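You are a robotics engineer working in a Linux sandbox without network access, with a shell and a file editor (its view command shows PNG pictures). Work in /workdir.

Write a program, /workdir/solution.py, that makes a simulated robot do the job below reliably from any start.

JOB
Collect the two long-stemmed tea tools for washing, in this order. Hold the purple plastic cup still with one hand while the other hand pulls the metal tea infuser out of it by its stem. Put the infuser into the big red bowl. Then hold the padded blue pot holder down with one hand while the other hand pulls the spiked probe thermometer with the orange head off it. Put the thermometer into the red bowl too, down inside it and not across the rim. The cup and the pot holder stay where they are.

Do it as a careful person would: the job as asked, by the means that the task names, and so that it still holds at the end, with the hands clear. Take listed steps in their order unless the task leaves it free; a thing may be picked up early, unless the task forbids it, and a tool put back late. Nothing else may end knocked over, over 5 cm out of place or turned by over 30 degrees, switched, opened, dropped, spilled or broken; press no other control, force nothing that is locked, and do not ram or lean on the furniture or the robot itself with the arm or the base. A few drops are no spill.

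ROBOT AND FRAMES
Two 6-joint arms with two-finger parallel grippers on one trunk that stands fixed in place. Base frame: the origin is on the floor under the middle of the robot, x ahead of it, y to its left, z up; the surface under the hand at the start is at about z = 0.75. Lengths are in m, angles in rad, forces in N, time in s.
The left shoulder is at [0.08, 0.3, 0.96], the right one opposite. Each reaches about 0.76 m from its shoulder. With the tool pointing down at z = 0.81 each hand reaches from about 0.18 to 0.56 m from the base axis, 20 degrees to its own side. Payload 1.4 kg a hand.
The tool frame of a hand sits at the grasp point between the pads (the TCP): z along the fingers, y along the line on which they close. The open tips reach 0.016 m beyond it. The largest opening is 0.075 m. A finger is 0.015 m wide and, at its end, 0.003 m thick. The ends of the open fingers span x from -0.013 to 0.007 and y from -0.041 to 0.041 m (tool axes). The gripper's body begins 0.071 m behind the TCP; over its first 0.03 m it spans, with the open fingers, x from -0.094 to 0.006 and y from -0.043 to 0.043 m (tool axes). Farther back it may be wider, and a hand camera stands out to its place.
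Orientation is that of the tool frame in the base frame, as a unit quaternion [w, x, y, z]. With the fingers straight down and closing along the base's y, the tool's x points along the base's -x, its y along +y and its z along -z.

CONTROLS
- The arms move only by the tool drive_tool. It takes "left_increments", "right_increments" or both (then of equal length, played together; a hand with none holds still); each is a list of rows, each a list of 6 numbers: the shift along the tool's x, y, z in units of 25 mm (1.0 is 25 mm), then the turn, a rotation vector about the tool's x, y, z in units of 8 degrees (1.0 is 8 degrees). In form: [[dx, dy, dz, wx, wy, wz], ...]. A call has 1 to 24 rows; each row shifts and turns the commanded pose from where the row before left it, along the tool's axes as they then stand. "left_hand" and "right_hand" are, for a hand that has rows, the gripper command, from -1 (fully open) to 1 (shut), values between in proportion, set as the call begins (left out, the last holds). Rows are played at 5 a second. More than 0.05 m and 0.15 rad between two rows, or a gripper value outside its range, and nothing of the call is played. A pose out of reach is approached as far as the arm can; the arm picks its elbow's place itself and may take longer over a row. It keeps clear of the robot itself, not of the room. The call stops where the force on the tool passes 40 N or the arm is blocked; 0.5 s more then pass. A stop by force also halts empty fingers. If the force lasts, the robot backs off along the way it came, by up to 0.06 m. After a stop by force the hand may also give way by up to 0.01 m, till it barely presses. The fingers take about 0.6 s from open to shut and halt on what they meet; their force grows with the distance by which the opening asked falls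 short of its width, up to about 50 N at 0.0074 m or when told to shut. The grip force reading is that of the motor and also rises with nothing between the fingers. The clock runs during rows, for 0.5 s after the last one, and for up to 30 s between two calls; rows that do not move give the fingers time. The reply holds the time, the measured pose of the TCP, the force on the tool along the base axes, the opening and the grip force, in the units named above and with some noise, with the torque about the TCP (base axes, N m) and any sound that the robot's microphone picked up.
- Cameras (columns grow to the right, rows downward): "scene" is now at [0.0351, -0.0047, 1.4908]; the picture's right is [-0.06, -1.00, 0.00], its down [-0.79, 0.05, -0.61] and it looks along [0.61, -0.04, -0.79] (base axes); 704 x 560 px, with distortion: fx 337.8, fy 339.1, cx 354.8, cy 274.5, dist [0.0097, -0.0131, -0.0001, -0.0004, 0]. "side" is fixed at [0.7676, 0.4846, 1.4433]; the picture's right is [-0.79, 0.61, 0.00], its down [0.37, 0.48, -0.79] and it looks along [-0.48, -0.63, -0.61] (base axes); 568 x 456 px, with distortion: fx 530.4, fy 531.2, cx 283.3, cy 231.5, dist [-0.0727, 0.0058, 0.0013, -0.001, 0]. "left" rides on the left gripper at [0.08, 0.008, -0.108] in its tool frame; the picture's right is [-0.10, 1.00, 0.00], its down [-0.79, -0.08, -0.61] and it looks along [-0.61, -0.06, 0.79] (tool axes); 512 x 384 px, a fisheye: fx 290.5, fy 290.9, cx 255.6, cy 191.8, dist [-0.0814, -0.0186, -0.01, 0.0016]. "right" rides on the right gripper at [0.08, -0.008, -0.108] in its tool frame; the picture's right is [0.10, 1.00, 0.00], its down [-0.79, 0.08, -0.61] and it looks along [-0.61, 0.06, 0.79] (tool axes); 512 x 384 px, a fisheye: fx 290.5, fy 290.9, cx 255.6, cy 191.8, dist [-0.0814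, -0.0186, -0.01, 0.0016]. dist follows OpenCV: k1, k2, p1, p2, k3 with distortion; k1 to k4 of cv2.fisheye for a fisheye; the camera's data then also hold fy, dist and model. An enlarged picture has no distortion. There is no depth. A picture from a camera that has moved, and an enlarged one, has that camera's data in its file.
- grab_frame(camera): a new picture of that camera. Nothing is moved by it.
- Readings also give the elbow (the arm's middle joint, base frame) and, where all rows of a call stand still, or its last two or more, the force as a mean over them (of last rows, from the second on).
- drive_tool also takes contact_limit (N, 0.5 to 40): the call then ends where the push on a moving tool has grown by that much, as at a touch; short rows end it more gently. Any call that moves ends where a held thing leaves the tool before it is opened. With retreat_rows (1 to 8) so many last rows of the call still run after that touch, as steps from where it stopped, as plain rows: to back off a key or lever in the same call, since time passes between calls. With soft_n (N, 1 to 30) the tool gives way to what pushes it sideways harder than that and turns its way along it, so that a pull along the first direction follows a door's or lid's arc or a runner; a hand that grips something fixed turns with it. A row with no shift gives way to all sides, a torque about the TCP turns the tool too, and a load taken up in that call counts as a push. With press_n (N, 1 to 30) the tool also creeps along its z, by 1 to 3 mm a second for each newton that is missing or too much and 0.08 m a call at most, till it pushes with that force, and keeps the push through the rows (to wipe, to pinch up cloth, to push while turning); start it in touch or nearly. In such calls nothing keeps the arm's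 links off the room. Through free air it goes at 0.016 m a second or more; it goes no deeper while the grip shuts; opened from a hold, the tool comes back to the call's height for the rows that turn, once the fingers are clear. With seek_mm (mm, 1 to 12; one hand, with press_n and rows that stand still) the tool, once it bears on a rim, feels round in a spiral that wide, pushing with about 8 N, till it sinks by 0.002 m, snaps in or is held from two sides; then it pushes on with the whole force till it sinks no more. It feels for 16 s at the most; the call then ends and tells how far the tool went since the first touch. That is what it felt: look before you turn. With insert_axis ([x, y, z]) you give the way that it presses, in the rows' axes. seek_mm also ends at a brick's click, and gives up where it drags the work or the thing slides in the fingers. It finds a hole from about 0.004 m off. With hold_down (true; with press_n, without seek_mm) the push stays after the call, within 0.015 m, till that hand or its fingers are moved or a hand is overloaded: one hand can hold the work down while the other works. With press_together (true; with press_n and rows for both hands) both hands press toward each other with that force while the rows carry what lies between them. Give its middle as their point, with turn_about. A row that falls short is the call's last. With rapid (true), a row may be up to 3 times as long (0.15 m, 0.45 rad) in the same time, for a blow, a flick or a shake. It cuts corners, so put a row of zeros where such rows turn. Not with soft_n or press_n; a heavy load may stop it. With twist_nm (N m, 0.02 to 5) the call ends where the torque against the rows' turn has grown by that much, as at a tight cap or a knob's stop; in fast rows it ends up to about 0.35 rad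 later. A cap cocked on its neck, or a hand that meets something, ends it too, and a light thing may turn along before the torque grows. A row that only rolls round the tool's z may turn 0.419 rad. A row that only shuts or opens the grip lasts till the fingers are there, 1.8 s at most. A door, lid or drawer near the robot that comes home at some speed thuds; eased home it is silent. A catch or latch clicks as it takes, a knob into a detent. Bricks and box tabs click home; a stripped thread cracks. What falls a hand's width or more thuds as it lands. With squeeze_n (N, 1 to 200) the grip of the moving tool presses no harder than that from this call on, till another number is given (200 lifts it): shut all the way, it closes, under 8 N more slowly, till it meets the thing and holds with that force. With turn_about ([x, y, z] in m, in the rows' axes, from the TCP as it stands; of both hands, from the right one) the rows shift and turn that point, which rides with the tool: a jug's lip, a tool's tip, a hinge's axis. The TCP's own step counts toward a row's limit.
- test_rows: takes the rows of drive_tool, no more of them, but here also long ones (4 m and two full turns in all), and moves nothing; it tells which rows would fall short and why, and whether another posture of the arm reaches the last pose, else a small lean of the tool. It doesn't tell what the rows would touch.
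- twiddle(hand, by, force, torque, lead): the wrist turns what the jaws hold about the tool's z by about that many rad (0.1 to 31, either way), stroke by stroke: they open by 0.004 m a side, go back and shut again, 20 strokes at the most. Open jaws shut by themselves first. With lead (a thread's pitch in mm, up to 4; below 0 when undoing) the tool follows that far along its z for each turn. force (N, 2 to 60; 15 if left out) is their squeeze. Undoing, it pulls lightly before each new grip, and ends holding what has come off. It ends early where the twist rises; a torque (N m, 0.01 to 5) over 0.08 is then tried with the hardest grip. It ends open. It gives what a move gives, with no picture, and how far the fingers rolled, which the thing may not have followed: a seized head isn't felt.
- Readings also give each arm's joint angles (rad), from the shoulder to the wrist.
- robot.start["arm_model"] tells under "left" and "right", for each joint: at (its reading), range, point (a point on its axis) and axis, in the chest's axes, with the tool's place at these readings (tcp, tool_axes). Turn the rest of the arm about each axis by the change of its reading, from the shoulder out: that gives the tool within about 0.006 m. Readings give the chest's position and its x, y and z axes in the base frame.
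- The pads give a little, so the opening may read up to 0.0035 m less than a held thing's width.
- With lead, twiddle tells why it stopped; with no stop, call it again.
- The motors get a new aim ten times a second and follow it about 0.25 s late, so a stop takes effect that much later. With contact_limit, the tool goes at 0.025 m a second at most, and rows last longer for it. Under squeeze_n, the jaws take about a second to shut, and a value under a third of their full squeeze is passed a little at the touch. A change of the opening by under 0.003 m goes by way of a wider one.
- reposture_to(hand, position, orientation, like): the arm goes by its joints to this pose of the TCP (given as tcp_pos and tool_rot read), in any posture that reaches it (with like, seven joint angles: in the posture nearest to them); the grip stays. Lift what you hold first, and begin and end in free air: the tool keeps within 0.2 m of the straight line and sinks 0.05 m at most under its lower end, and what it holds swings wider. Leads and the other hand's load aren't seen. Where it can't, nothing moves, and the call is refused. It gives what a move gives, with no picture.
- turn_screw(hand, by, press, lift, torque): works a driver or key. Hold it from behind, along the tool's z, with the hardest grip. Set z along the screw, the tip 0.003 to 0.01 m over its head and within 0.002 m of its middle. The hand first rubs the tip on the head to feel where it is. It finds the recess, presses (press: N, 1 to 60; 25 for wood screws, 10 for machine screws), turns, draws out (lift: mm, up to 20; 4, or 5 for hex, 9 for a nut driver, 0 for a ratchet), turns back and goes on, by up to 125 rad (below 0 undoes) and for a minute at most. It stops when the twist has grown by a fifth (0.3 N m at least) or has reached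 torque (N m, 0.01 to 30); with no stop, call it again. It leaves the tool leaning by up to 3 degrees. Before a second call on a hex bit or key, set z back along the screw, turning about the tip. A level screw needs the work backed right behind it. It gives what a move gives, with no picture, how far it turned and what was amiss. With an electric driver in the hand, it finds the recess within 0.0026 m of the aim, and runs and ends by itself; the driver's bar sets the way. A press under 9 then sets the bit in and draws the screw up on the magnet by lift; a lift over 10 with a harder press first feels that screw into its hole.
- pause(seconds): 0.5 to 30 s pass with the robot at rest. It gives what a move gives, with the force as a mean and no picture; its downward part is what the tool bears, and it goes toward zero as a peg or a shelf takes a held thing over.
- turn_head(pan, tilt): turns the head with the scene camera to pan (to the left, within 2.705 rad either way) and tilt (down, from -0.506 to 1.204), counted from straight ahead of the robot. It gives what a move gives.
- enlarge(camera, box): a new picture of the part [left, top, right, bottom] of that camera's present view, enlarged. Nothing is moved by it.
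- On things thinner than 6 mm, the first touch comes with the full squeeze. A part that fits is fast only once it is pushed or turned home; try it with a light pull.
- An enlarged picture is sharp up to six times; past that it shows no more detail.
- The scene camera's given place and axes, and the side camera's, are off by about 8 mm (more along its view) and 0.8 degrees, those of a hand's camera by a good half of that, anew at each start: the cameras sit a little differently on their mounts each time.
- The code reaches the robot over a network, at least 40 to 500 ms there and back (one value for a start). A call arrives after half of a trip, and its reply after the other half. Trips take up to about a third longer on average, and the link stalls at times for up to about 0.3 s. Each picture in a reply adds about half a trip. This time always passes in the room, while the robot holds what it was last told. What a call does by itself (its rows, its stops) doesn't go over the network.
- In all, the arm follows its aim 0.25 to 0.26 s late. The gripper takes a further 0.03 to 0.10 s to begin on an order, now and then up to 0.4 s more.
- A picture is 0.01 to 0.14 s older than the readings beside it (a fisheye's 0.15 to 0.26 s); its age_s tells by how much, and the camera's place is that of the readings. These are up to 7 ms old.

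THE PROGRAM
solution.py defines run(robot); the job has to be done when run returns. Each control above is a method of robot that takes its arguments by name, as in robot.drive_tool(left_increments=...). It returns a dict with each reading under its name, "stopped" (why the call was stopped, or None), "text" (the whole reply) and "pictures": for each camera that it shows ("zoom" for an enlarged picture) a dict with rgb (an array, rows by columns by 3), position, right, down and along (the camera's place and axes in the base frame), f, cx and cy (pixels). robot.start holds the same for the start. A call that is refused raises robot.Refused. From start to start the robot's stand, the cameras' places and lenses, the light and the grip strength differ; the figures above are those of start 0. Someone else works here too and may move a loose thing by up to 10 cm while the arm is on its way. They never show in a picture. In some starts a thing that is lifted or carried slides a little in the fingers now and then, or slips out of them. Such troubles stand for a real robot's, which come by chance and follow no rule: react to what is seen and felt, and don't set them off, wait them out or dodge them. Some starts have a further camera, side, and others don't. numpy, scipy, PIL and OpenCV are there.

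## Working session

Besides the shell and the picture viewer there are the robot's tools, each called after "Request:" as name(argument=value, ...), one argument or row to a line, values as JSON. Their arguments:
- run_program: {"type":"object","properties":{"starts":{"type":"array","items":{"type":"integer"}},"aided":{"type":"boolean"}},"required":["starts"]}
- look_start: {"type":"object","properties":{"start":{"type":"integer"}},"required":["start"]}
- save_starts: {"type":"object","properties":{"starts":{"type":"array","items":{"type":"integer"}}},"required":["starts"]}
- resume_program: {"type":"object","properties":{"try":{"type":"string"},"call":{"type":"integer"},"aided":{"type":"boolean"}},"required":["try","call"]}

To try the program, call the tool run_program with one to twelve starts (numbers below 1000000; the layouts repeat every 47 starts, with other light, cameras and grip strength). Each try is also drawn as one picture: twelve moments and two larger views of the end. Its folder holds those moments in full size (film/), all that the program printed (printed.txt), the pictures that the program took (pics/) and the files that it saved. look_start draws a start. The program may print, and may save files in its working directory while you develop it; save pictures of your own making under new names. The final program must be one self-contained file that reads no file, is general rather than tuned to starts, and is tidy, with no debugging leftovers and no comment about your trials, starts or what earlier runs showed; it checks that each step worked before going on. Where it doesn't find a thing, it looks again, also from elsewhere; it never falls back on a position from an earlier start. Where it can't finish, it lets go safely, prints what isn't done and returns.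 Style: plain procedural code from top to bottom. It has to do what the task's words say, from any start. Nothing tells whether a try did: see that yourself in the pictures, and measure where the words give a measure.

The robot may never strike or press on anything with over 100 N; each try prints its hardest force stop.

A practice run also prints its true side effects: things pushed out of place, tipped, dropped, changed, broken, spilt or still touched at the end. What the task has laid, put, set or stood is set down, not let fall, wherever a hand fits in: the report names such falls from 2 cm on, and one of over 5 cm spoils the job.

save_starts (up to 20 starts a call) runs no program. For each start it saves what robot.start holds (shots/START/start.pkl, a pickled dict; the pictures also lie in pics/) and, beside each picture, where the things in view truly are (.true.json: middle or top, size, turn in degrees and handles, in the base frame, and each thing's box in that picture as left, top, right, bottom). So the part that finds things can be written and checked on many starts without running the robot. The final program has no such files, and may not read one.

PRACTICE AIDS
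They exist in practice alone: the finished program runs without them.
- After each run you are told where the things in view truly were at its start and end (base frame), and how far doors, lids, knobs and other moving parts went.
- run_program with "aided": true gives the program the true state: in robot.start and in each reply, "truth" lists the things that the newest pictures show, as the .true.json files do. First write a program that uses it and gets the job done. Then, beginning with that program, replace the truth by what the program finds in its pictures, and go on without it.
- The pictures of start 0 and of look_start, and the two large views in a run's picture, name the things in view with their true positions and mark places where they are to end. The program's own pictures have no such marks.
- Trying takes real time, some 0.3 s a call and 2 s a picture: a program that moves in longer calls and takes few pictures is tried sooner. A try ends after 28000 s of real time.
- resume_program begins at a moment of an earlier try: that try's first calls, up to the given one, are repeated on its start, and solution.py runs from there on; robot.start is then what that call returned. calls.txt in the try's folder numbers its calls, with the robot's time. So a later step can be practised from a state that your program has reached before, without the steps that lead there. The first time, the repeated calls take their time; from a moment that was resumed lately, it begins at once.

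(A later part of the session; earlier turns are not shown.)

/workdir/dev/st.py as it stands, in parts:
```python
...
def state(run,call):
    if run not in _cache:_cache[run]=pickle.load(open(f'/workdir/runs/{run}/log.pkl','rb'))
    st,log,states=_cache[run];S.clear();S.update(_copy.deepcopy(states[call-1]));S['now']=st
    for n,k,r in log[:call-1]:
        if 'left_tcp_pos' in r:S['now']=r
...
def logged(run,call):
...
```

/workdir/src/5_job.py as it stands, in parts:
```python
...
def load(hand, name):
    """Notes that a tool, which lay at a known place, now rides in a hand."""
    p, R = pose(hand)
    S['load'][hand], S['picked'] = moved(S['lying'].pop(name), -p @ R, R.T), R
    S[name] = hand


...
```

```bash
cd /workdir && for s in 31 33; do echo "=== $s"; cut -c1-220 runs/016_start$s/printed.txt | grep -v '^\.$' | grep -v '^$' | grep -v 'straight' | head -90; done
```

```text
=== 31
STEP clear_hands [] at call 2 unknown out t 2.5
FAULT plan {'infuser': 30, 'thermometer': 9}
STEP find_tool ['infuser'] at call 6 unknown out t 13.7
   [7] scene dtcp  {} [] 0 
   [7] scene dtcp  {'cup': [-26, -10, 0], 'bowl': [-35, 7, 0], 'pad': [28, -2, 0], 'head': [-2, -1, 0]} [(38, {'cup': 0.3, 'bowl': 0.7, 'pad': 0.2, 'head': 0.9})] 1 
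filling 10000.0 2.9
   [8] scene dtcp  {'cup': [1, 3, 0], 'bowl': [1, 2, 0], 'pad': [1, 3, 0], 'head': [1, 3, 0]} [(27, {'cup': 0.4, 'bowl': 0.6, 'pad': 0.2, 'head': 0.2})] 1 
STEP pull_infuser [] at call 8 cup out t 13.7
   [11] right dtcp [12.0, -15.0, -18.0] {'cup': [0, 11, 0], 'bowl': [1, 10, 0]} [(15, {'cup': 0.4, 'bowl': 0.3})] 1 
   [14] left dtcp [4.0, 6.0, -8.0] {'cup': [-5, -6, 0], 'bowl': [-2, -5, 0]} [(15, {'cup': 0.3, 'bowl': 0.4})] 1 
plan_pull [-77.933  27.081   0.063  72.927   6.696] 0.62
   [16] left dtcp [-1.0, -6.0, -1.0] {'cup': [1, 4, 0], 'bowl': [2, 1, 0]} [(19, {'cup': 0.3, 'bowl': 0.6})] 1 
plan_pull [-77.319  27.264   0.063  71.797   6.029] 0.66
   [18] left dtcp [0.0, 1.0, 0.0] {'cup': [0, 1, 0], 'bowl': [0, 0, 0]} [(15, {'cup': 0.3, 'bowl': 0.7})] 1 
   [20] right dtcp [-4.0, -1.0, -2.0] {'cup': [0, 1, 0]} [(7, {'cup': 0.3})] 1 
plan_pull [-77.319  27.264   0.064  72.048   6.917] 0.62
   [25] left dtcp [1.0, 2.0, -1.0] {'cup': [0, 0, 0], 'bowl': [0, -1, 0]} [(13, {'cup': 0.5, 'bowl': 0.5})] 1 
   [27] grip left 0.0656 True
   [28] right dtcp [1.0, -1.0, -0.0] {'cup': [0, 2, 0]} [(3, {'cup': 0.3})] 1 
plan_pull [-77.319  27.264   0.064  72.048   7.036] 0.61
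   [30] grip right 0.0046 True
STEP lay_in_bowl ['infuser'] at call 34 right out t 81.7
lay [46.771 24.445  0.    -0.074] 0.14
FAULT drop infuser [0.548 0.072 0.994]
   [36] ['heard: thud']
Trouble: the right arm was stopped: slipped
STEP clear_hands [] at call 37 right out t 91.9
   [38] grip right 0.0 False
   [39] scene dtcp  {'cup': [0, -2, 0], 'bowl': [0, 1, 0], 'pad': [0, 0, 0], 'head': [0, 0, 0]} [(30, {'cup': 0.2, 'bowl': 0.7, 'pad': 0.1, 'head': 0.3})] 1 
STEP find_tool ['infuser'] at call 40 unknown out t 99.8
   [41] scene dtcp  {'cup': [0, 0, 0], 'bowl': [0, 0, 0], 'pad': [0, 0, 0], 'head': [0, 0, 0]} [(27, {'cup': 0.2, 'bowl': 0.6, 'pad': 0.1, 'head': 0.3})] 1 
filling 3.0 2.9
spot_infuser (np.float32(0.80263376), array([0.44574489, 0.07588042, 0.762     ]), np.int64(182))
   [42] scene dtcp  {'cup': [0, 0, 0], 'bowl': [0, 0, 0], 'pad': [0, 0, 0], 'head': [0, 0, 0]} [(31, {'cup': 0.5, 'bowl': 0.7, 'pad': 0.1, 'head': 0.3})] 1 
STEP pick_up ['infuser'] at call 42 out out t 99.8
plan_pick [(0.52, 'left', [0.0, 52.0, -20.0]), (0.53, 'right', [0.0, 51.0, -19.0])]
   [45] left dtcp [-5.0, -1.0, -3.0] {'bowl': [1, 0, 0], 'head': [1, 0, 0]} [(60, {'bowl': 0.7, 'head': 0.9})] 3 [(56, {'bowl': 0.7, 'head': 0.6})]
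   [47] left dtcp [-1.0, -1.0, 0.0] {'bowl': [0, 0, 0]} [(14, {'bowl': 0.8})] 1 
   [48] TRUTH MOVED pot holder [0.43, 0.169, 0.758] [0.439, 0.164, 0.757]
Trouble: the left hand did not get where it was sent
STEP clear_hands [] at call 51 out out t 122.9
   [53] TRUTH MOVED pot holder [0.439, 0.164, 0.757] [0.416, 0.177, 0.758]
   [54] scene dtcp  {'cup': [0, 0, 0], 'bowl': [-1, 0, 0], 'pad': [-1, 1, 0]} [(37, {'cup': 0.4, 'bowl': 0.6, 'pad': 1.1})] 1 
   [56] scene dtcp  {'cup': [0, 0, 0], 'bowl': [0, 0, 0], 'pad': [-12, 8, 0], 'head': [-6, 9, -2]} [(108, {'cup': 0.3, 'bowl': 0.6, 'pad': 2.0, 'head': 3.7})] 9 [(59, {'cup': 0.3, 'bowl': 0.6, 'pad': 2.0, 'head': 0.5})]
STEP pick_up ['infuser'] at call 56 out out t 132.3
plan_pick [(1.08, 'left', [0.0, 57.0, -21.0]), (1.19, 'right', [0.0, 57.0, -18.0])]
   [59] left dtcp [1.0, 1.0, -1.0] {'bowl': [0, 0, 0], 'head': [1, 1, -1]} [(43, {'bowl': 0.8, 'head': 0.3})] 3 [(40, {'bowl': 0.7, 'head': 0.6})]
   [61] left dtcp [-1.0, -2.0, -0.0] {'bowl': [0, 0, 0], 'head': [0, 1, 0]} [(38, {'bowl': 0.7, 'head': 0.3})] 3 [(35, {'bowl': 0.8, 'head': 0.5})]
   [63] TRUTH MOVED pot holder [0.418, 0.177, 0.758] [0.418, 0.181, 0.758]
   [64] grip left 0.0 False
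Trouble: the infuser is not in the grip
STEP clear_hands [] at call 64 unknown out t 152.1
   [65] TRUTH MOVED pot holder [0.418, 0.181, 0.758] [0.418, 0.185, 0.758]
   [67] scene dtcp  {'cup': [0, 0, 0], 'bowl': [0, 0, 0], 'pad': [1, 3, -1]} [(19, {'cup': 0.3, 'bowl': 0.7, 'pad': 0.2})] 1 
STEP find_tool ['infuser'] at call 68 unknown out t 160.8
   [69] scene dtcp  {'cup': [0, 0, 0], 'bowl': [0, 0, 0], 'pad': [0, 3, 0], 'head': [1, 6, -1]} [(55, {'cup': 0.4, 'bowl': 0.7, 'pad': 0.6, 'head': 0.9})] 5 [(40, {'cup': 0.4, 'bowl': 0.7, 'pad': 0.6, 'head': 0.5})]
filling 2.9 3.0
spot_infuser (np.float32(0.86894953), array([0.41977247, 0.08957584, 0.772     ]), np.int64(174))
   [70] scene dtcp  {'cup': [0, 0, 0], 'bowl': [0, 0, 0], 'pad': [0, 2, 0], 'head': [1, 1, -1]} [(35, {'cup': 0.4, 'bowl': 0.7, 'pad': 0.4, 'head': 0.4})] 1 
STEP pick_up ['infuser'] at call 70 out out t 160.8
plan_pick [(0.18, 'left', [0.0, 70.0, -18.0]), (0.27, 'right', [0.0, 55.0, -10.0])]
   [73] left dtcp [2.0, 1.0, 1.0] {'bowl': [0, 0, 0], 'head': [2, 2, -3]} [(46, {'bowl': 0.7, 'head': 0.7})] 3 [(43, {'bowl': 0.7, 'head': 0.8})]
   [75] left dtcp [-1.0, -1.0, -1.0] {'bowl': [0, 0, 0], 'head': [1, 1, -1]} [(43, {'bowl': 1.0, 'head': 0.4})] 3 [(39, {'bowl': 1.0, 'head': 0.7})]
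   [77] grip left 0.0 False
Trouble: the infuser is not in the grip
STEP clear_hands [] at call 77 unknown out t 178.3
   [80] scene dtcp  {'cup': [0, 0, 0], 'bowl': [0, 1, 0], 'pad': [0, 1, 1]} [(16, {'cup': 0.2, 'bowl': 0.6, 'pad': 0.2})] 1 
STEP find_tool ['infuser'] at call 81 unknown out t 187.0
   [82] scene dtcp  {'cup': [0, 0, 0], 'bowl': [0, 0, 0], 'pad': [0, 0, 0], 'head': [1, 0, -1]} [(32, {'cup': 0.5, 'bowl': 0.6, 'pad': 0.2, 'head': 0.5})] 1 
filling 2.9 2.8
spot_infuser (np.float32(0.87027717), array([0.42408399, 0.09062572, 0.762     ]), np.int64(174))
   [83] scene dtcp  {'cup': [0, 0, 0], 'bowl': [0, 0, 0], 'pad': [0, 0, 0], 'head': [0, 0, -1]} [(30, {'cup': 0.4, 'bowl': 0.8, 'pad': 0.2, 'head': 0.5})] 1 
STEP pick_up ['infuser'] at call 83 out out t 187.0
plan_pick [(0.19, 'left', [0.0, 67.0, -17.0]), (0.27, 'right', [0.0, 55.0, -10.0])]
   [86] left dtcp [0.0, 1.0, 1.0] {'bowl': [0, 0, 0], 'head': [1, 0, -1]} [(45, {'bowl': 0.9, 'head': 0.6})] 3 [(44, {'bowl': 0.9, 'head': 0.7})]
   [88] left dtcp [-2.0, -2.0, -1.0] {'bowl': [0, 0, 0], 'head': [0, 0, 0]} [(47, {'bowl': 0.8, 'head': 0.5})] 3 [(44, {'bowl': 0.8, 'head': 0.6})]
   [93] TRUTH MOVED pot holder [0.418, 0.186, 0.758] [0.418, 0.169, 0.758]
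   [93] grip left 0.0 False
Trouble: the infuser is not in the grip
STEP clear_hands [] at call 93 unknown out t 207.4
   [95] TRUTH MOVED pot holder [0.419, 0.17, 0.758] [0.415, 0.178, 0.758]
   [96] scene dtcp  {'cup': [0, 0, 0], 'bowl': [0, 0, 0], 'pad': [0, -2, 0]} [(26, {'cup': 0.2, 'bowl': 0.5, 'pad': 1.1})] 1 
STEP find_tool ['infuser'] at call 97 unknown out t 216.3
   [98] scene dtcp  {'cup': [0, 0, 0], 'bowl': [0, 0, 0], 'pad': [0, -1, 0], 'head': [-1, -7, -1]} [(50, {'cup': 0.2, 'bowl': 0.7, 'pad': 0.5, 'head': 1.6})] 5 [(33, {'cup': 0.2, 'bowl': 0.7, 'pad': 0.5, 'head': 0.4})]
filling 2.9 2.8
spot_infuser (np.float32(0.84314334), array([0.422926  , 0.08086921, 0.762     ]), np.int64(174))
   [99] scene dtcp  {'cup': [0, 0, 0], 'bowl': [0, 0, 0], 'pad': [0, -1, 0], 'head': [1, 0, -1]} [(34, {'cup': 0.5, 'bowl': 0.6, 'pad': 0.4, 'head': 0.4})] 1 
STEP pick_up ['infuser'] at call 99 out out t 216.3
plan_pick [(0.25, 'left', [0.0, 64.0, -20.0]), (0.36, 'right', [0.0, 53.0, -13.0])]
   [102] left dtcp [1.0, 2.0, 1.0] {'bowl': [0, 0, 0], 'head': [0, 0, 0]} [(42, {'bowl': 0.8, 'head': 0.6})] 3 [(42, {'bowl': 0.8, 'head': 0.5})]
=== 33
STEP clear_hands [] at call 2 unknown out t 2.3
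FAULT plan {'infuser': 44, 'thermometer': 23}
STEP find_tool ['infuser'] at call 6 unknown out t 12.6
   [7] scene dtcp  {} [] 0 
   [7] scene dtcp  {'cup': [-11, -3, 1], 'bowl': [-20, 7, 0], 'pad': [-5, 0, 0], 'head': [-1, 0, -1]} [(35, {'cup': 0.5, 'bowl': 0.7, 'pad': 0.4, 'head': 0.5})] 1 
filling 10000.0 4.9
   [8] scene dtcp  {'cup': [0, 1, 1], 'bowl': [1, 1, 0], 'pad': [1, 0, 0], 'head': [1, 0, -1]} [(30, {'cup': 0.4, 'bowl': 0.6, 'pad': 0.3, 'head': 0.4})] 1 
STEP pull_infuser [] at call 8 cup out t 12.6
   [11] right dtcp [-4.0, -1.0, -1.0] {'cup': [5, 0, 0], 'bowl': [5, 0, 0], 'head': [5, 0, 0]} [(16, {'cup': 0.4, 'bowl': 0.3, 'head': 0.4})] 1 
   [14] left dtcp [-1.0, -2.0, 8.0] {'cup': [-3, -1, 0], 'bowl': [0, -1, -1]} [(14, {'cup': 0.5, 'bowl': 0.4})] 1 
plan_pull [-77.381  26.586   0.064  80.208   9.   ] 0.4
   [16] left dtcp [-1.0, 1.0, 3.0] {'cup': [5, -2, -1], 'bowl': [0, -1, 1]} [(16, {'cup': 0.3, 'bowl': 0.5})] 1 
plan_pull [-77.604  26.656   0.063  79.089   9.   ] 0.41
   [18] left dtcp [1.0, -0.0, 0.0] {'cup': [0, 0, 0], 'bowl': [0, -1, 0]} [(10, {'cup': 0.3, 'bowl': 0.6})] 1 
   [20] right dtcp [1.0, -3.0, -3.0] {'cup': [0, 1, 0]} [(11, {'cup': 0.6})] 1 
plan_pull [-77.604  26.656   0.063  79.089   9.   ] 0.42
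   [24] left dtcp [0.0, 2.0, -1.0] {'cup': [0, -1, 0], 'bowl': [0, -1, 0]} [(16, {'cup': 0.4, 'bowl': 0.4})] 1 
   [26] grip left 0.0646 True
   [27] right dtcp [-0.0, 1.0, 0.0] {'cup': [0, -1, 0]} [(5, {'cup': 0.3})] 1 
plan_pull [-77.604  26.656   0.063  79.089   9.   ] 0.42
   [29] grip right 0.0048 True
STEP lay_in_bowl ['infuser'] at call 33 right out t 75.7
lay [43.151 24.291  0.    -0.51 ] 0.14
   [35] right dtcp [1.0, 2.0, 2.0] {'bowl': [0, -1, 0], 'head': [0, 1, 0]} [(32, {'bowl': 0.5, 'head': 0.7})] 1 
FAULT drop infuser [ 0.474 -0.078  0.928]
   [37] TRUTH MOVED popcorn bowl [0.45, -0.1, 0.805] [0.453, -0.097, 0.805]
   [37] ['heard: thud']
Trouble: the right arm was stopped: slipped
STEP clear_hands [] at call 38 right out t 89.1
   [39] grip right 0.0 False
   [41] scene dtcp  {'cup': [1, 0, 0], 'bowl': [2, 3, 0], 'pad': [0, 0, 0], 'head': [0, 0, 0]} [(44, {'cup': 0.7, 'bowl': 1.0, 'pad': 0.3, 'head': 0.4})] 1 
STEP find_tool ['infuser'] at call 42 unknown out t 98.3
   [43] scene dtcp  {'cup': [0, 0, 0], 'bowl': [1, 1, 0], 'pad': [0, 0, 0], 'head': [0, 0, 0]} [(35, {'cup': 0.7, 'bowl': 0.6, 'pad': 0.3, 'head': 0.4})] 1 
filling 4.8 29.8
   [44] scene dtcp  {'cup': [0, 0, 0], 'bowl': [1, 0, 0], 'pad': [0, 0, 0], 'head': [0, 0, 0]} [(36, {'cup': 0.6, 'bowl': 0.6, 'pad': 0.3, 'head': 0.6})] 1 
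STEP pick_up ['thermometer'] at call 44 bowl out t 98.3
plan_pick [(0.05, 'left', [0.0, 86.0, -0.0]), (0.53, 'left', [180.0, 89.0, -0.0])]
plan_press [  -0.062   -0.002    9.275   58.558 -119.363] 0.28
   [48] right dtcp [-2.0, -4.0, -3.0] {'pad': [0, 0, 0], 'head': [0, 0, 0]} [(10, {'pad': 0.3, 'head': 0.6})] 1 
   [49] scene dtcp  {'cup': [0, 0, 0], 'bowl': [0, 0, 0], 'pad': [0, 0, 0]} [(12, {'cup': 0.6, 'bowl': 0.3, 'pad': 0.3})] 1 
   [51] contact move [10.6 10.2 20.2] [1.1, 0.7, 5.4]
press [-0.0018 -0.0008 -0.004 ] [1.1, 0.7, 5.4]
   [54] left dtcp [1.0, -2.0, -3.0] {'cup': [-1, 0, 0], 'bowl': [-1, 0, 0], 'head': [0, -1, 1]} [(21, {'cup': 0.8, 'bowl': 0.5, 'head': 0.3})] 1 
   [56] left dtcp [-0.0, 0.0, -1.0] {'cup': [-1, 0, 0], 'bowl': [0, 0, 0], 'head': [0, -1, 0]} [(9, {'cup': 0.3, 'bowl': 0.3, 'head': 0.3})] 1 
   [58] grip left 0.0272 True
   [59] left dtcp [-0.0, -0.0, -0.0] {'head': [-1, 0, 0]} [(1, {'head': 0.2})] 1 
STEP lay_in_bowl ['thermometer'] at call 63 bowl left t 148.2
lay [-32.931  20.     -0.001  -0.99 ] 0.1
FAULT drop thermometer [0.423 0.001 0.914]
Trouble: the left arm was stopped: slipped
STEP clear_hands [] at call 66 bowl left t 160.6
   [67] grip left 0.0 False
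   [68] scene dtcp  {'bowl': [0, 0, 0], 'pad': [0, -1, 0]} [(29, {'bowl': 0.6, 'pad': 0.2})] 1 
STEP find_tool ['thermometer'] at call 69 bowl unknown t 167.1
   [70] scene dtcp  {'cup': [1, 0, 0], 'bowl': [0, 0, 0], 'pad': [0, 0, 0]} [(29, {'cup': 0.5, 'bowl': 0.5, 'pad': 0.2})] 1 
filling 29.9 29.6
STEP look_around [] at call 70 bowl unknown t 167.1
   [72] left dtcp [1.0, -2.0, -0.0] {'cup': [-1, 0, 0], 'bowl': [0, 0, 0], 'pad': [1, 1, -1]} [(52, {'cup': 0.7, 'bowl': 0.7, 'pad': 0.3})] 4 [(50, {'cup': 0.7, 'bowl': 0.7, 'pad': 0.1})]
   [74] scene dtcp  {'cup': [1, 0, 0], 'bowl': [0, 0, 0], 'pad': [0, 0, 0]} [(30, {'cup': 0.6, 'bowl': 0.6, 'pad': 0.2})] 1 
STEP look_around [] at call 74 bowl out t 174.6
   [76] left dtcp [1.0, -1.0, -1.0] {'cup': [-1, 0, 0], 'bowl': [0, 0, 0], 'pad': [0, 0, -1], 'head': [2, -5, 1]} [(25, {'cup': 0.5, 'bowl': 0.5, 'pad': 0.2, 'head': 0.7})] 1 
   [78] scene dtcp  {'cup': [1, 0, 0], 'bowl': [0, 0, 0], 'pad': [0, 0, 0]} [(28, {'cup': 0.5, 'bowl': 0.5, 'pad': 0.2})] 1 
STEP pick_up ['thermometer'] at call 78 bowl out t 181.6
plan_pick [(6.35, 'right', [0.0, 75.0, 0.0]), (6.5, 'left', [0.0, 83.0, -1.0])]
   [81] right dtcp [0.0, 0.0, 0.0] {'cup': [0, 0, 0], 'bowl': [0, 0, 0]} [] 0 
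Trouble: the head is not where it was
STEP clear_hands [] at call 81 bowl out t 190.7
   [82] scene dtcp  {'cup': [0, 0, 0], 'bowl': [5, -7, 0], 'pad': [0, 0, 0]} [(44, {'cup': 0.3, 'bowl': 2.8, 'pad': 0.2})] 4 [(44, {'cup': 0.3, 'bowl': 2.8, 'pad': 0.2})]
   [84] scene dtcp  {'cup': [0, 0, 0], 'bowl': [2, 1, -4], 'pad': [0, 0, 0]} [(39, {'cup': 0.4, 'bowl': 1.4, 'pad': 0.2})] 1 
STEP look_around [] at call 84 bowl out t 196.0
   [86] left dtcp [1.0, -1.0, -1.0] {'cup': [0, 0, 0], 'bowl': [-1, 1, 2], 'pad': [1, 0, 0], 'head': [4, -7, 1]} [(25, {'cup': 0.6, 'bowl': 0.5, 'pad': 0.2, 'head': 0.5})] 1 
   [88] scene dtcp  {'cup': [0, 0, 0], 'bowl': [-1, 1, 0], 'pad': [0, 0, 0]} [(35, {'cup': 0.5, 'bowl': 1.2, 'pad': 0.2})] 1 
STEP pick_up ['thermometer'] at call 88 bowl out t 203.1
plan_pick [(5.39, 'right', [0.0, 76.0, 1.0]), (6.16, 'left', [0.0, 80.0, -0.0])]
   [91] right dtcp [0.0, 0.0, 0.0] {'cup': [0, 0, 0], 'bowl': [0, 0, 0]} [] 0 
Trouble: the head is not where it was
STEP clear_hands [] at call 91 bowl out t 212.7
   [92] scene dtcp  {'cup': [0, 0, 0], 'bowl': [2, -2, -1], 'pad': [0, 0, 0]} [(30, {'cup': 0.3, 'bowl': 1.6, 'pad': 0.2})] 1 
   [94] scene dtcp  {'cup': [0, 0, 0], 'bowl': [0, 1, 0], 'pad': [0, 0, 0]} [(36, {'cup': 0.4, 'bowl': 1.5, 'pad': 0.2})] 1 
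STEP look_around [] at call 94 bowl out t 217.9
   [96] left dtcp [0.0, -0.0, -0.0] {'cup': [0, 0, 0], 'bowl': [-1, 0, 0], 'pad': [1, 0, 0], 'head': [2, -6, 1]} [(26, {'cup': 0.4, 'bowl': 0.5, 'pad': 0.2, 'head': 0.6})] 1 
   [98] scene dtcp  {'cup': [0, 0, 0], 'bowl': [-1, 1, 0], 'pad': [0, 0, 0]} [(35, {'cup': 0.4, 'bowl': 1.0, 'pad': 0.2})] 1 
STEP pick_up ['thermometer'] at call 98 bowl out t 224.7
plan_pick [(5.23, 'right', [0.0, 71.0, -0.0]), (6.47, 'left', [0.0, 84.0, -4.0])]
   [101] right dtcp [0.0, 0.0, 0.0] {'cup': [0, 0, 0], 'bowl': [0, 0, 0]} [] 0 
Trouble: the head is not where it was
STEP clear_hands [] at call 101 bowl out t 234.4
   [102] scene dtcp  {'cup': [0, 0, 0], 'bowl': [2, -2, 0], 'pad': [0, 0, 0]} [(28, {'cup': 0.3, 'bowl': 1.6, 'pad': 0.2})] 1 
   [104] scene dtcp  {'cup': [0, 0, 0], 'bowl': [0, 1, 0], 'pad': [0, 0, 0]} [(38, {'cup': 0.3, 'bowl': 1.3, 'pad': 0.2})] 1 
STEP look_around [] at call 104 bowl out t 239.4
```

```bash
cd /workdir && cat dev/st.py dev/replay.py dev/pics.py dev/sum.sh; ls dev; ls runs/016_start31 runs/016_start31/pics | head -50
```

```text
"""load the program's state before a call of a logged try"""
import sys;_A=sys.argv;sys.argv=sys.argv[:1]
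__name__='x'
exec(open('/workdir/dev/replay.py').read());sys.argv=_A
_cache={}
def state(run,call):
    if run not in _cache:_cache[run]=pickle.load(open(f'/workdir/runs/{run}/log.pkl','rb'))
    st,log,states=_cache[run];S.clear();S.update(_copy.deepcopy(states[call-1]));S['now']=st
    for n,k,r in log[:call-1]:
        if 'left_tcp_pos' in r:S['now']=r
    S.setdefault('joints',{});S.setdefault('laid',{});note(S['now']);return log
def logged(run,call):
    n,k,r=_cache[run][1][call-1];pic=prepared(r['pictures']['zoom' if n=='enlarge' else k['camera']],k['camera']);return pic
"""feeds a logged try to the estimator; overlays for chosen calls"""
import pickle,sys,glob,numpy as np,cv2
from PIL import Image
np.set_printoptions(suppress=True,linewidth=200,precision=3)
src=''.join(open(f).read() for f in sorted(glob.glob('/workdir/src/[0-9]_*.py')))+open('/workdir/src/debug.py').read()+'FAULT=None\n'
exec(compile(src,'solution.py','exec'),globals())
def overlay(pic,k=2,arms=True):
    im=cv2.resize((255*(pic['rgb']/255.)**0.6).astype(np.uint8),None,fx=k,fy=k,interpolation=cv2.INTER_CUBIC)
    pos,ax=viewpoint(pic)
    def dots(P,c):
        Q=(P-pos)@ax.T;Q=Q[Q[:,2]>0.4*np.linalg.norm(Q,axis=1)]
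        for u,v in (to_pixels(pic,Q)+0.5)*k-0.5:cv2.circle(im,(int(round(u)),int(round(v))),1,c,-1)
    for n in things():dots(shape_at(n),(0,255,0))
    for s in S['lying'].values():dots(s[:,:3],(255,255,255))
    if arms:
      for h in OTHER:
        g=parts(h,joints(h),S['now'][h+'_gripper_width'])
        for x,c in zip(g[:3]+[g[4]]+g[8:],[(255,255,0),(255,128,0),(0,255,255),(255,0,255),(255,255,255)]):
            if h!=pic['camera'] or arms>1:dots(x[:,:3],c)
    for n,r in outlines(pic,things()).items():
        for u,v in (to_pixels(pic,r)+0.5)*k-0.5:cv2.circle(im,(int(round(u)),int(round(v))),2,(255,0,0) if n=='cup' else (0,0,255),-1)
    return im
def replay(run,upto=999,each=None):
    st,log=pickle.load(open(f'/workdir/runs/{run}/log.pkl','rb'))[:2]
    class R0: start=st
    d=globals()['face'];globals()['face']=lambda *a,**k:0
    begin(R0);globals()['face']=d;S['infuser']='cup'
    for i,(n,k,r) in enumerate(log[:upto],1):
        S['n']=i
        if 'left_tcp_pos' in r:note(r)
        if n=='turn_head':reset('scene',0,SCENE_SPREAD)
        if n=='drive_tool' and 'squeeze_n' in k and k.get('right_hand')==1 and S['infuser']=='cup' and r['right_gripper_width']>0.002:load('right','infuser')
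        elif n=='drive_tool' and 'squeeze_n' in k and k.get('left_hand')==1 and 0.02<r['left_gripper_width']<0.035 and S['thermometer']=='out':load('left','thermometer')
        elif n=='drive_tool':
            for h in OTHER:
                if h in S['load'] and k.get(h+'_hand',1)<1:
                    nm='infuser' if S['infuser']==h else 'thermometer';S['lying'][nm]=moved(S['load'].pop(h),*pose(h));S[nm]='bowl'
        if n in('grab_frame','enlarge'):
            pic=prepared(r['pictures']['zoom' if n=='enlarge' else k['camera']],k['camera'])
            if k['camera']=='scene':
                if n=='grab_frame':S['overview']=pic;continue
                globals()['table_picture']=lambda r:pic;survey(None)
            else:absorb(pic,[x for x in things() if x!='pad'])
            if each:each(i,pic)
if __name__=='__main__':
    want=[int(a) for a in sys.argv[2:]];ims=[]
    replay(sys.argv[1],max(want),lambda i,pic:i in want and ims.append(overlay(pic)))
    H=max(i.shape[0] for i in ims);W=max(i.shape[1] for i in ims);c=2 if len(ims)>1 else 1
    M=np.zeros((H*((len(ims)+c-1)//c),W*c,3),np.uint8)
    for j,im in enumerate(ims):M[j//c*H:j//c*H+im.shape[0],j%c*W:j%c*W+im.shape[1]]=im
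    Image.fromarray(M).save('/workdir/dev/m.png')
import pickle,sys,numpy as np,cv2
from PIL import Image
ims=[]
for a in sys.argv[2:]:
    run,calls=a.split(':');st,log=pickle.load(open(f'/workdir/runs/{run}/log.pkl','rb'))[:2]
    for c in calls.split(','):
        p=list(log[int(c)-1][2]['pictures'].values())[-1];im=(255*(p['rgb']/255.)**0.65).astype(np.uint8)
        k=min(512/im.shape[1],384/im.shape[0]);im=cv2.resize(im,None,fx=k,fy=k,interpolation=cv2.INTER_AREA);o=np.zeros((384,512,3),np.uint8);o[:im.shape[0],:im.shape[1]]=im
        cv2.putText(o,run+':'+c,(3,14),0,0.5,(255,255,0),1);ims.append(o)
c=int(sys.argv[1]);ims+=[ims[0]*0]*(-len(ims)%c)
Image.fromarray(np.vstack([np.hstack(ims[i:i+c]) for i in range(0,len(ims),c)])).save('/workdir/dev/m.png')
#!/bin/sh
# short summary of a batch
for d in /workdir/runs/$1_*; do echo "== $(basename $d)"; grep -hE "TROUBLE|STOPPED|TRUTH|heard|Traceback|Error|not done" $d/printed.txt | cut -c1-170 | head -${2:-12}; done
H.pkl
c1.py
c2.py
col.py
d1.py
e1.py
e2.py
e3.py
e4.py
e5.py
e6.py
e6b.py
e7.py
e8.py
ends.py
fake.py
g0.png
g1.png
g2.png
g3.png
g4.png
g5.png
handeye.py
j1.py
k1.py
leads.pkl
lib.py
lib2.py
m.png
m0.png
m1.png
m2.png
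main.py
mont.py
p1.py
p2.py
p3.py
p4.py
p5.py
p6.py
pics.py
poses.pkl
q1.py
q2.py
q3.py
q4.py
q5.py
q6.py
q7.py
q8.py
r1.py
replay.py
shape.py
show.py
solution_015.py
src_015
st.py
sum.sh
summ.py
views.pkl
views2.pkl
runs/016_start31:
calls.txt
film
film.png
log.pkl
pics
printed.txt
solution.py

runs/016_start31/pics:
000_left.json
000_left.png
000_right.json
000_right.png
000_scene.json
000_scene.png
000_side.json
000_side.png
002_scene.json
002_scene.png
008_zoom.json
008_zoom.png
009_zoom.json
009_zoom.png
014_right.json
014_right.png
017_left.json
017_left.png
020_left.json
020_left.png
023_left.json
023_left.png
025_right.json
025_right.png
031_left.json
031_left.png
036_right.json
036_right.png
052_zoom.json
052_zoom.png
055_zoom.json
055_zoom.png
056_zoom.json
056_zoom.png
060_left.json
060_left.png
063_left.json
063_left.png
071_zoom.json
071_zoom.png
```

```bash
cd /workdir && python3 - <<'E'
from PIL import Image
a=Image.open('runs/016_start31/pics/052_zoom.png');print(a.size)
import pickle
st,log=pickle.load(open('runs/016_start33/log.pkl','rb'))[:2]
b=Image.fromarray(log[69][2]['pictures']['zoom']['rgb']);print(b.size)
W=max(a.size[0],b.size[0]);m=Image.new('RGB',(W,a.size[1]+b.size[1]));m.paste(a,(0,0));m.paste(b,(0,a.size[1]));m.save('dev/m.png')
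E
```

```text
(704, 563)
(704, 563)
```

View /workdir/dev/m.png

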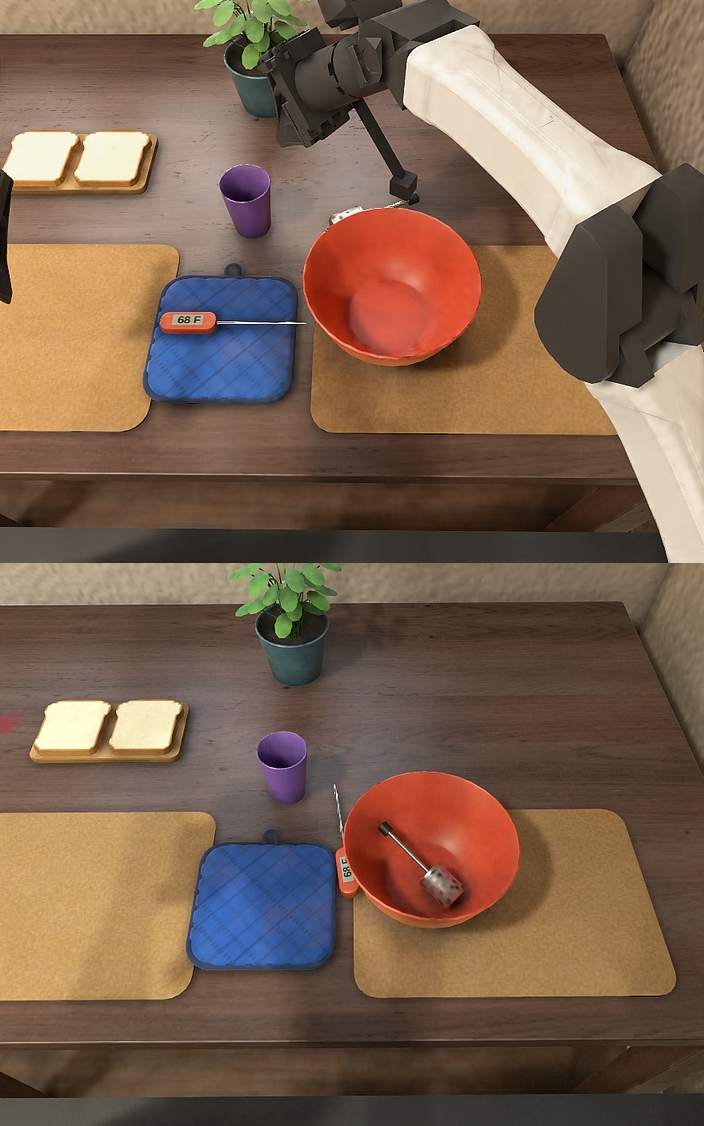

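```bash
cd /workdir && grep -E "FAULT|spot_infuser|Trouble|STEP|plan_pick|filling" runs/016_start34/printed.txt | cut -c1-160; grep -E "FAULT|spot_infuser|Trouble|STEP|plan_pick|filling" runs/016_start32/printed.txt | cut -c1-160; python3 dev/pics.py 3 016_start31:41,45,47,59,73,86
```

```text
STEP clear_hands [] at call 2 unknown out t 2.8
FAULT plan {'infuser': 28, 'thermometer': 25}
STEP find_tool ['infuser'] at call 6 unknown out t 15.1
filling 10000.0 3.7
STEP pull_infuser [] at call 8 cup out t 15.1
STEP lay_in_bowl ['infuser'] at call 34 right out t 92.2
FAULT drop infuser [0.624 0.024 0.997]
Trouble: the right arm was stopped: slipped
STEP clear_hands [] at call 37 right out t 103.5
STEP find_tool ['infuser'] at call 40 unknown out t 112.2
filling 3.5 3.4
spot_infuser (np.float32(0.9083805), array([0.60760172, 0.16717801, 0.762     ]), np.int64(278))
STEP pick_up ['infuser'] at call 42 out out t 112.2
plan_pick [(1.48, 'left', [180.0, 51.0, 20.0]), (1.57, 'left', [0.0, 93.0, -30.0])]
STEP lay_in_bowl ['infuser'] at call 50 left out t 139.5
STEP find_tool ['infuser'] at call 66 unknown out t 180.6
filling 3.3 25.4
STEP pick_up ['thermometer'] at call 68 bowl out t 180.6
plan_pick [(0.05, 'left', [0.0, 86.0, -0.0]), (0.46, 'left', [180.0, 87.0, -1.0])]
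STEP lay_in_bowl ['thermometer'] at call 87 bowl left t 236.5
FAULT drop thermometer [ 0.479 -0.039  0.919]
Trouble: the left arm was stopped: slipped
STEP clear_hands [] at call 90 bowl left t 250.2
STEP find_tool ['thermometer'] at call 93 bowl unknown t 258.3
filling 25.3 40.0
STEP clear_hands [] at call 94 bowl bowl t 258.3
STEP clear_hands [] at call 2 unknown out t 2.5
FAULT plan {'infuser': 32, 'thermometer': 27}
STEP find_tool ['infuser'] at call 6 unknown out t 13.7
filling 10000.0 1.6
STEP pull_infuser [] at call 8 cup out t 13.7
STEP lay_in_bowl ['infuser'] at call 35 right out t 86.5
FAULT drop infuser [ 0.547 -0.053  1.019]
Trouble: the right arm was stopped: slipped
STEP clear_hands [] at call 38 right out t 98.6
STEP find_tool ['infuser'] at call 41 unknown out t 105.5
filling 1.7 13.0
STEP pick_up ['thermometer'] at call 43 bowl out t 105.5
plan_pick [(0.06, 'left', [0.0, 86.0, 1.0]), (0.49, 'left', [180.0, 87.0, -1.0])]
STEP lay_in_bowl ['thermometer'] at call 62 bowl left t 159.0
FAULT drop thermometer [ 0.477 -0.069  0.919]
Trouble: the left arm was stopped: slipped
STEP clear_hands [] at call 65 bowl left t 172.3
STEP find_tool ['thermometer'] at call 68 bowl unknown t 179.8
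filling 12.7 26.7
STEP clear_hands [] at call 69 bowl bowl t 179.8
```

View /workdir/dev/m.png

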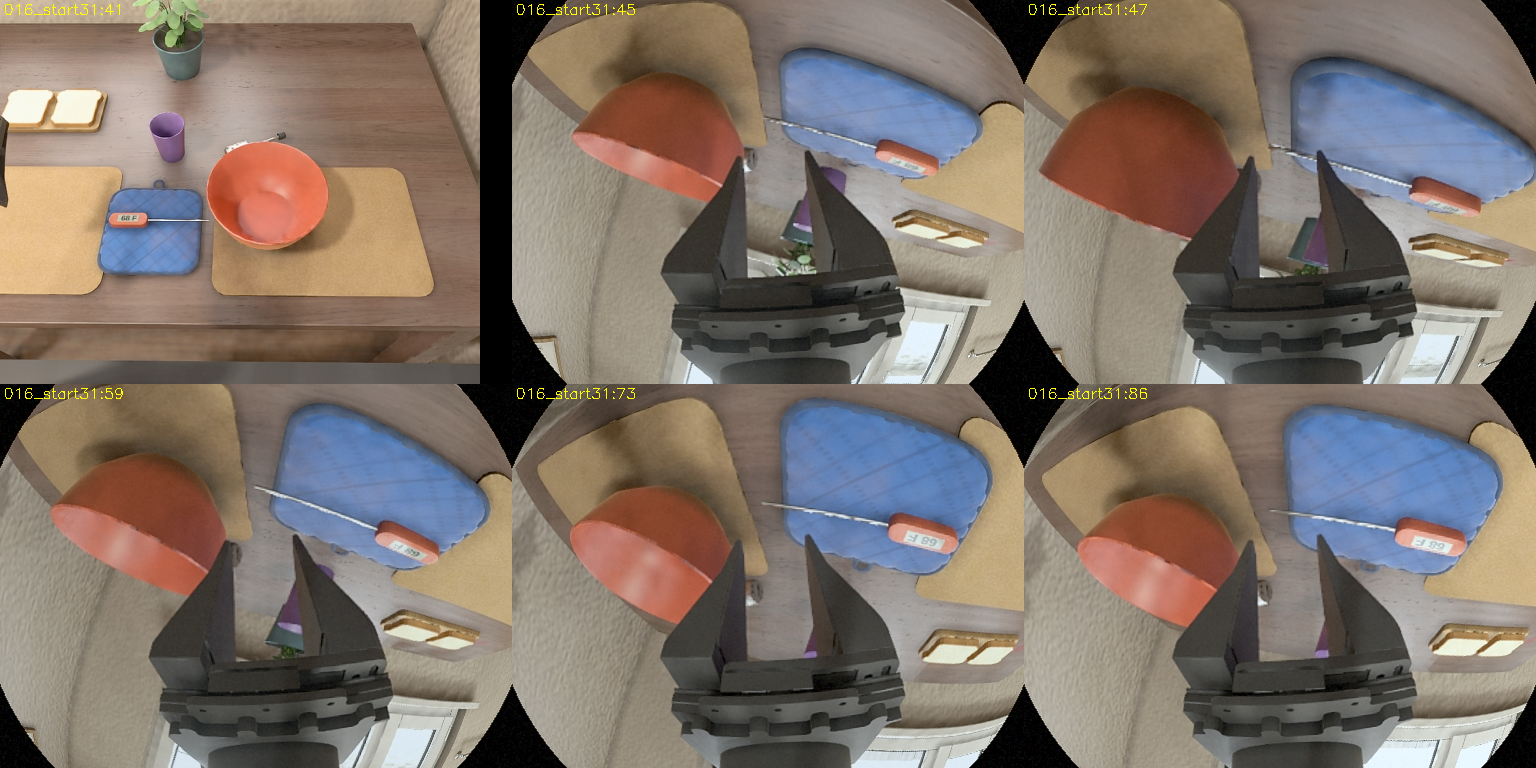

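```bash
cd /workdir && cat > dev/i1.py <<'E'
exec(open('/workdir/dev/st.py').read())
ims=[]
for run,c in [a.split(':') for a in sys.argv[1:]]:
    c=int(c);state(run,c+1);pic=logged(run,c)
    g=pic['log'];a=g[...,0]-g[...,1];b=g[...,2]-g[...,1]
    ch=np.hypot(a,b)
    ims.append(np.hstack([pic['rgb'],np.dstack([np.clip(255-ch*700,0,255).astype(np.uint8)]*3)])[:400])
Image.fromarray(np.vstack(ims)).save('/workdir/dev/m.png')
E
python3 dev/i1.py 016_start31:41 016_start34:41 016_start32:42
```

```text
(no output)
```

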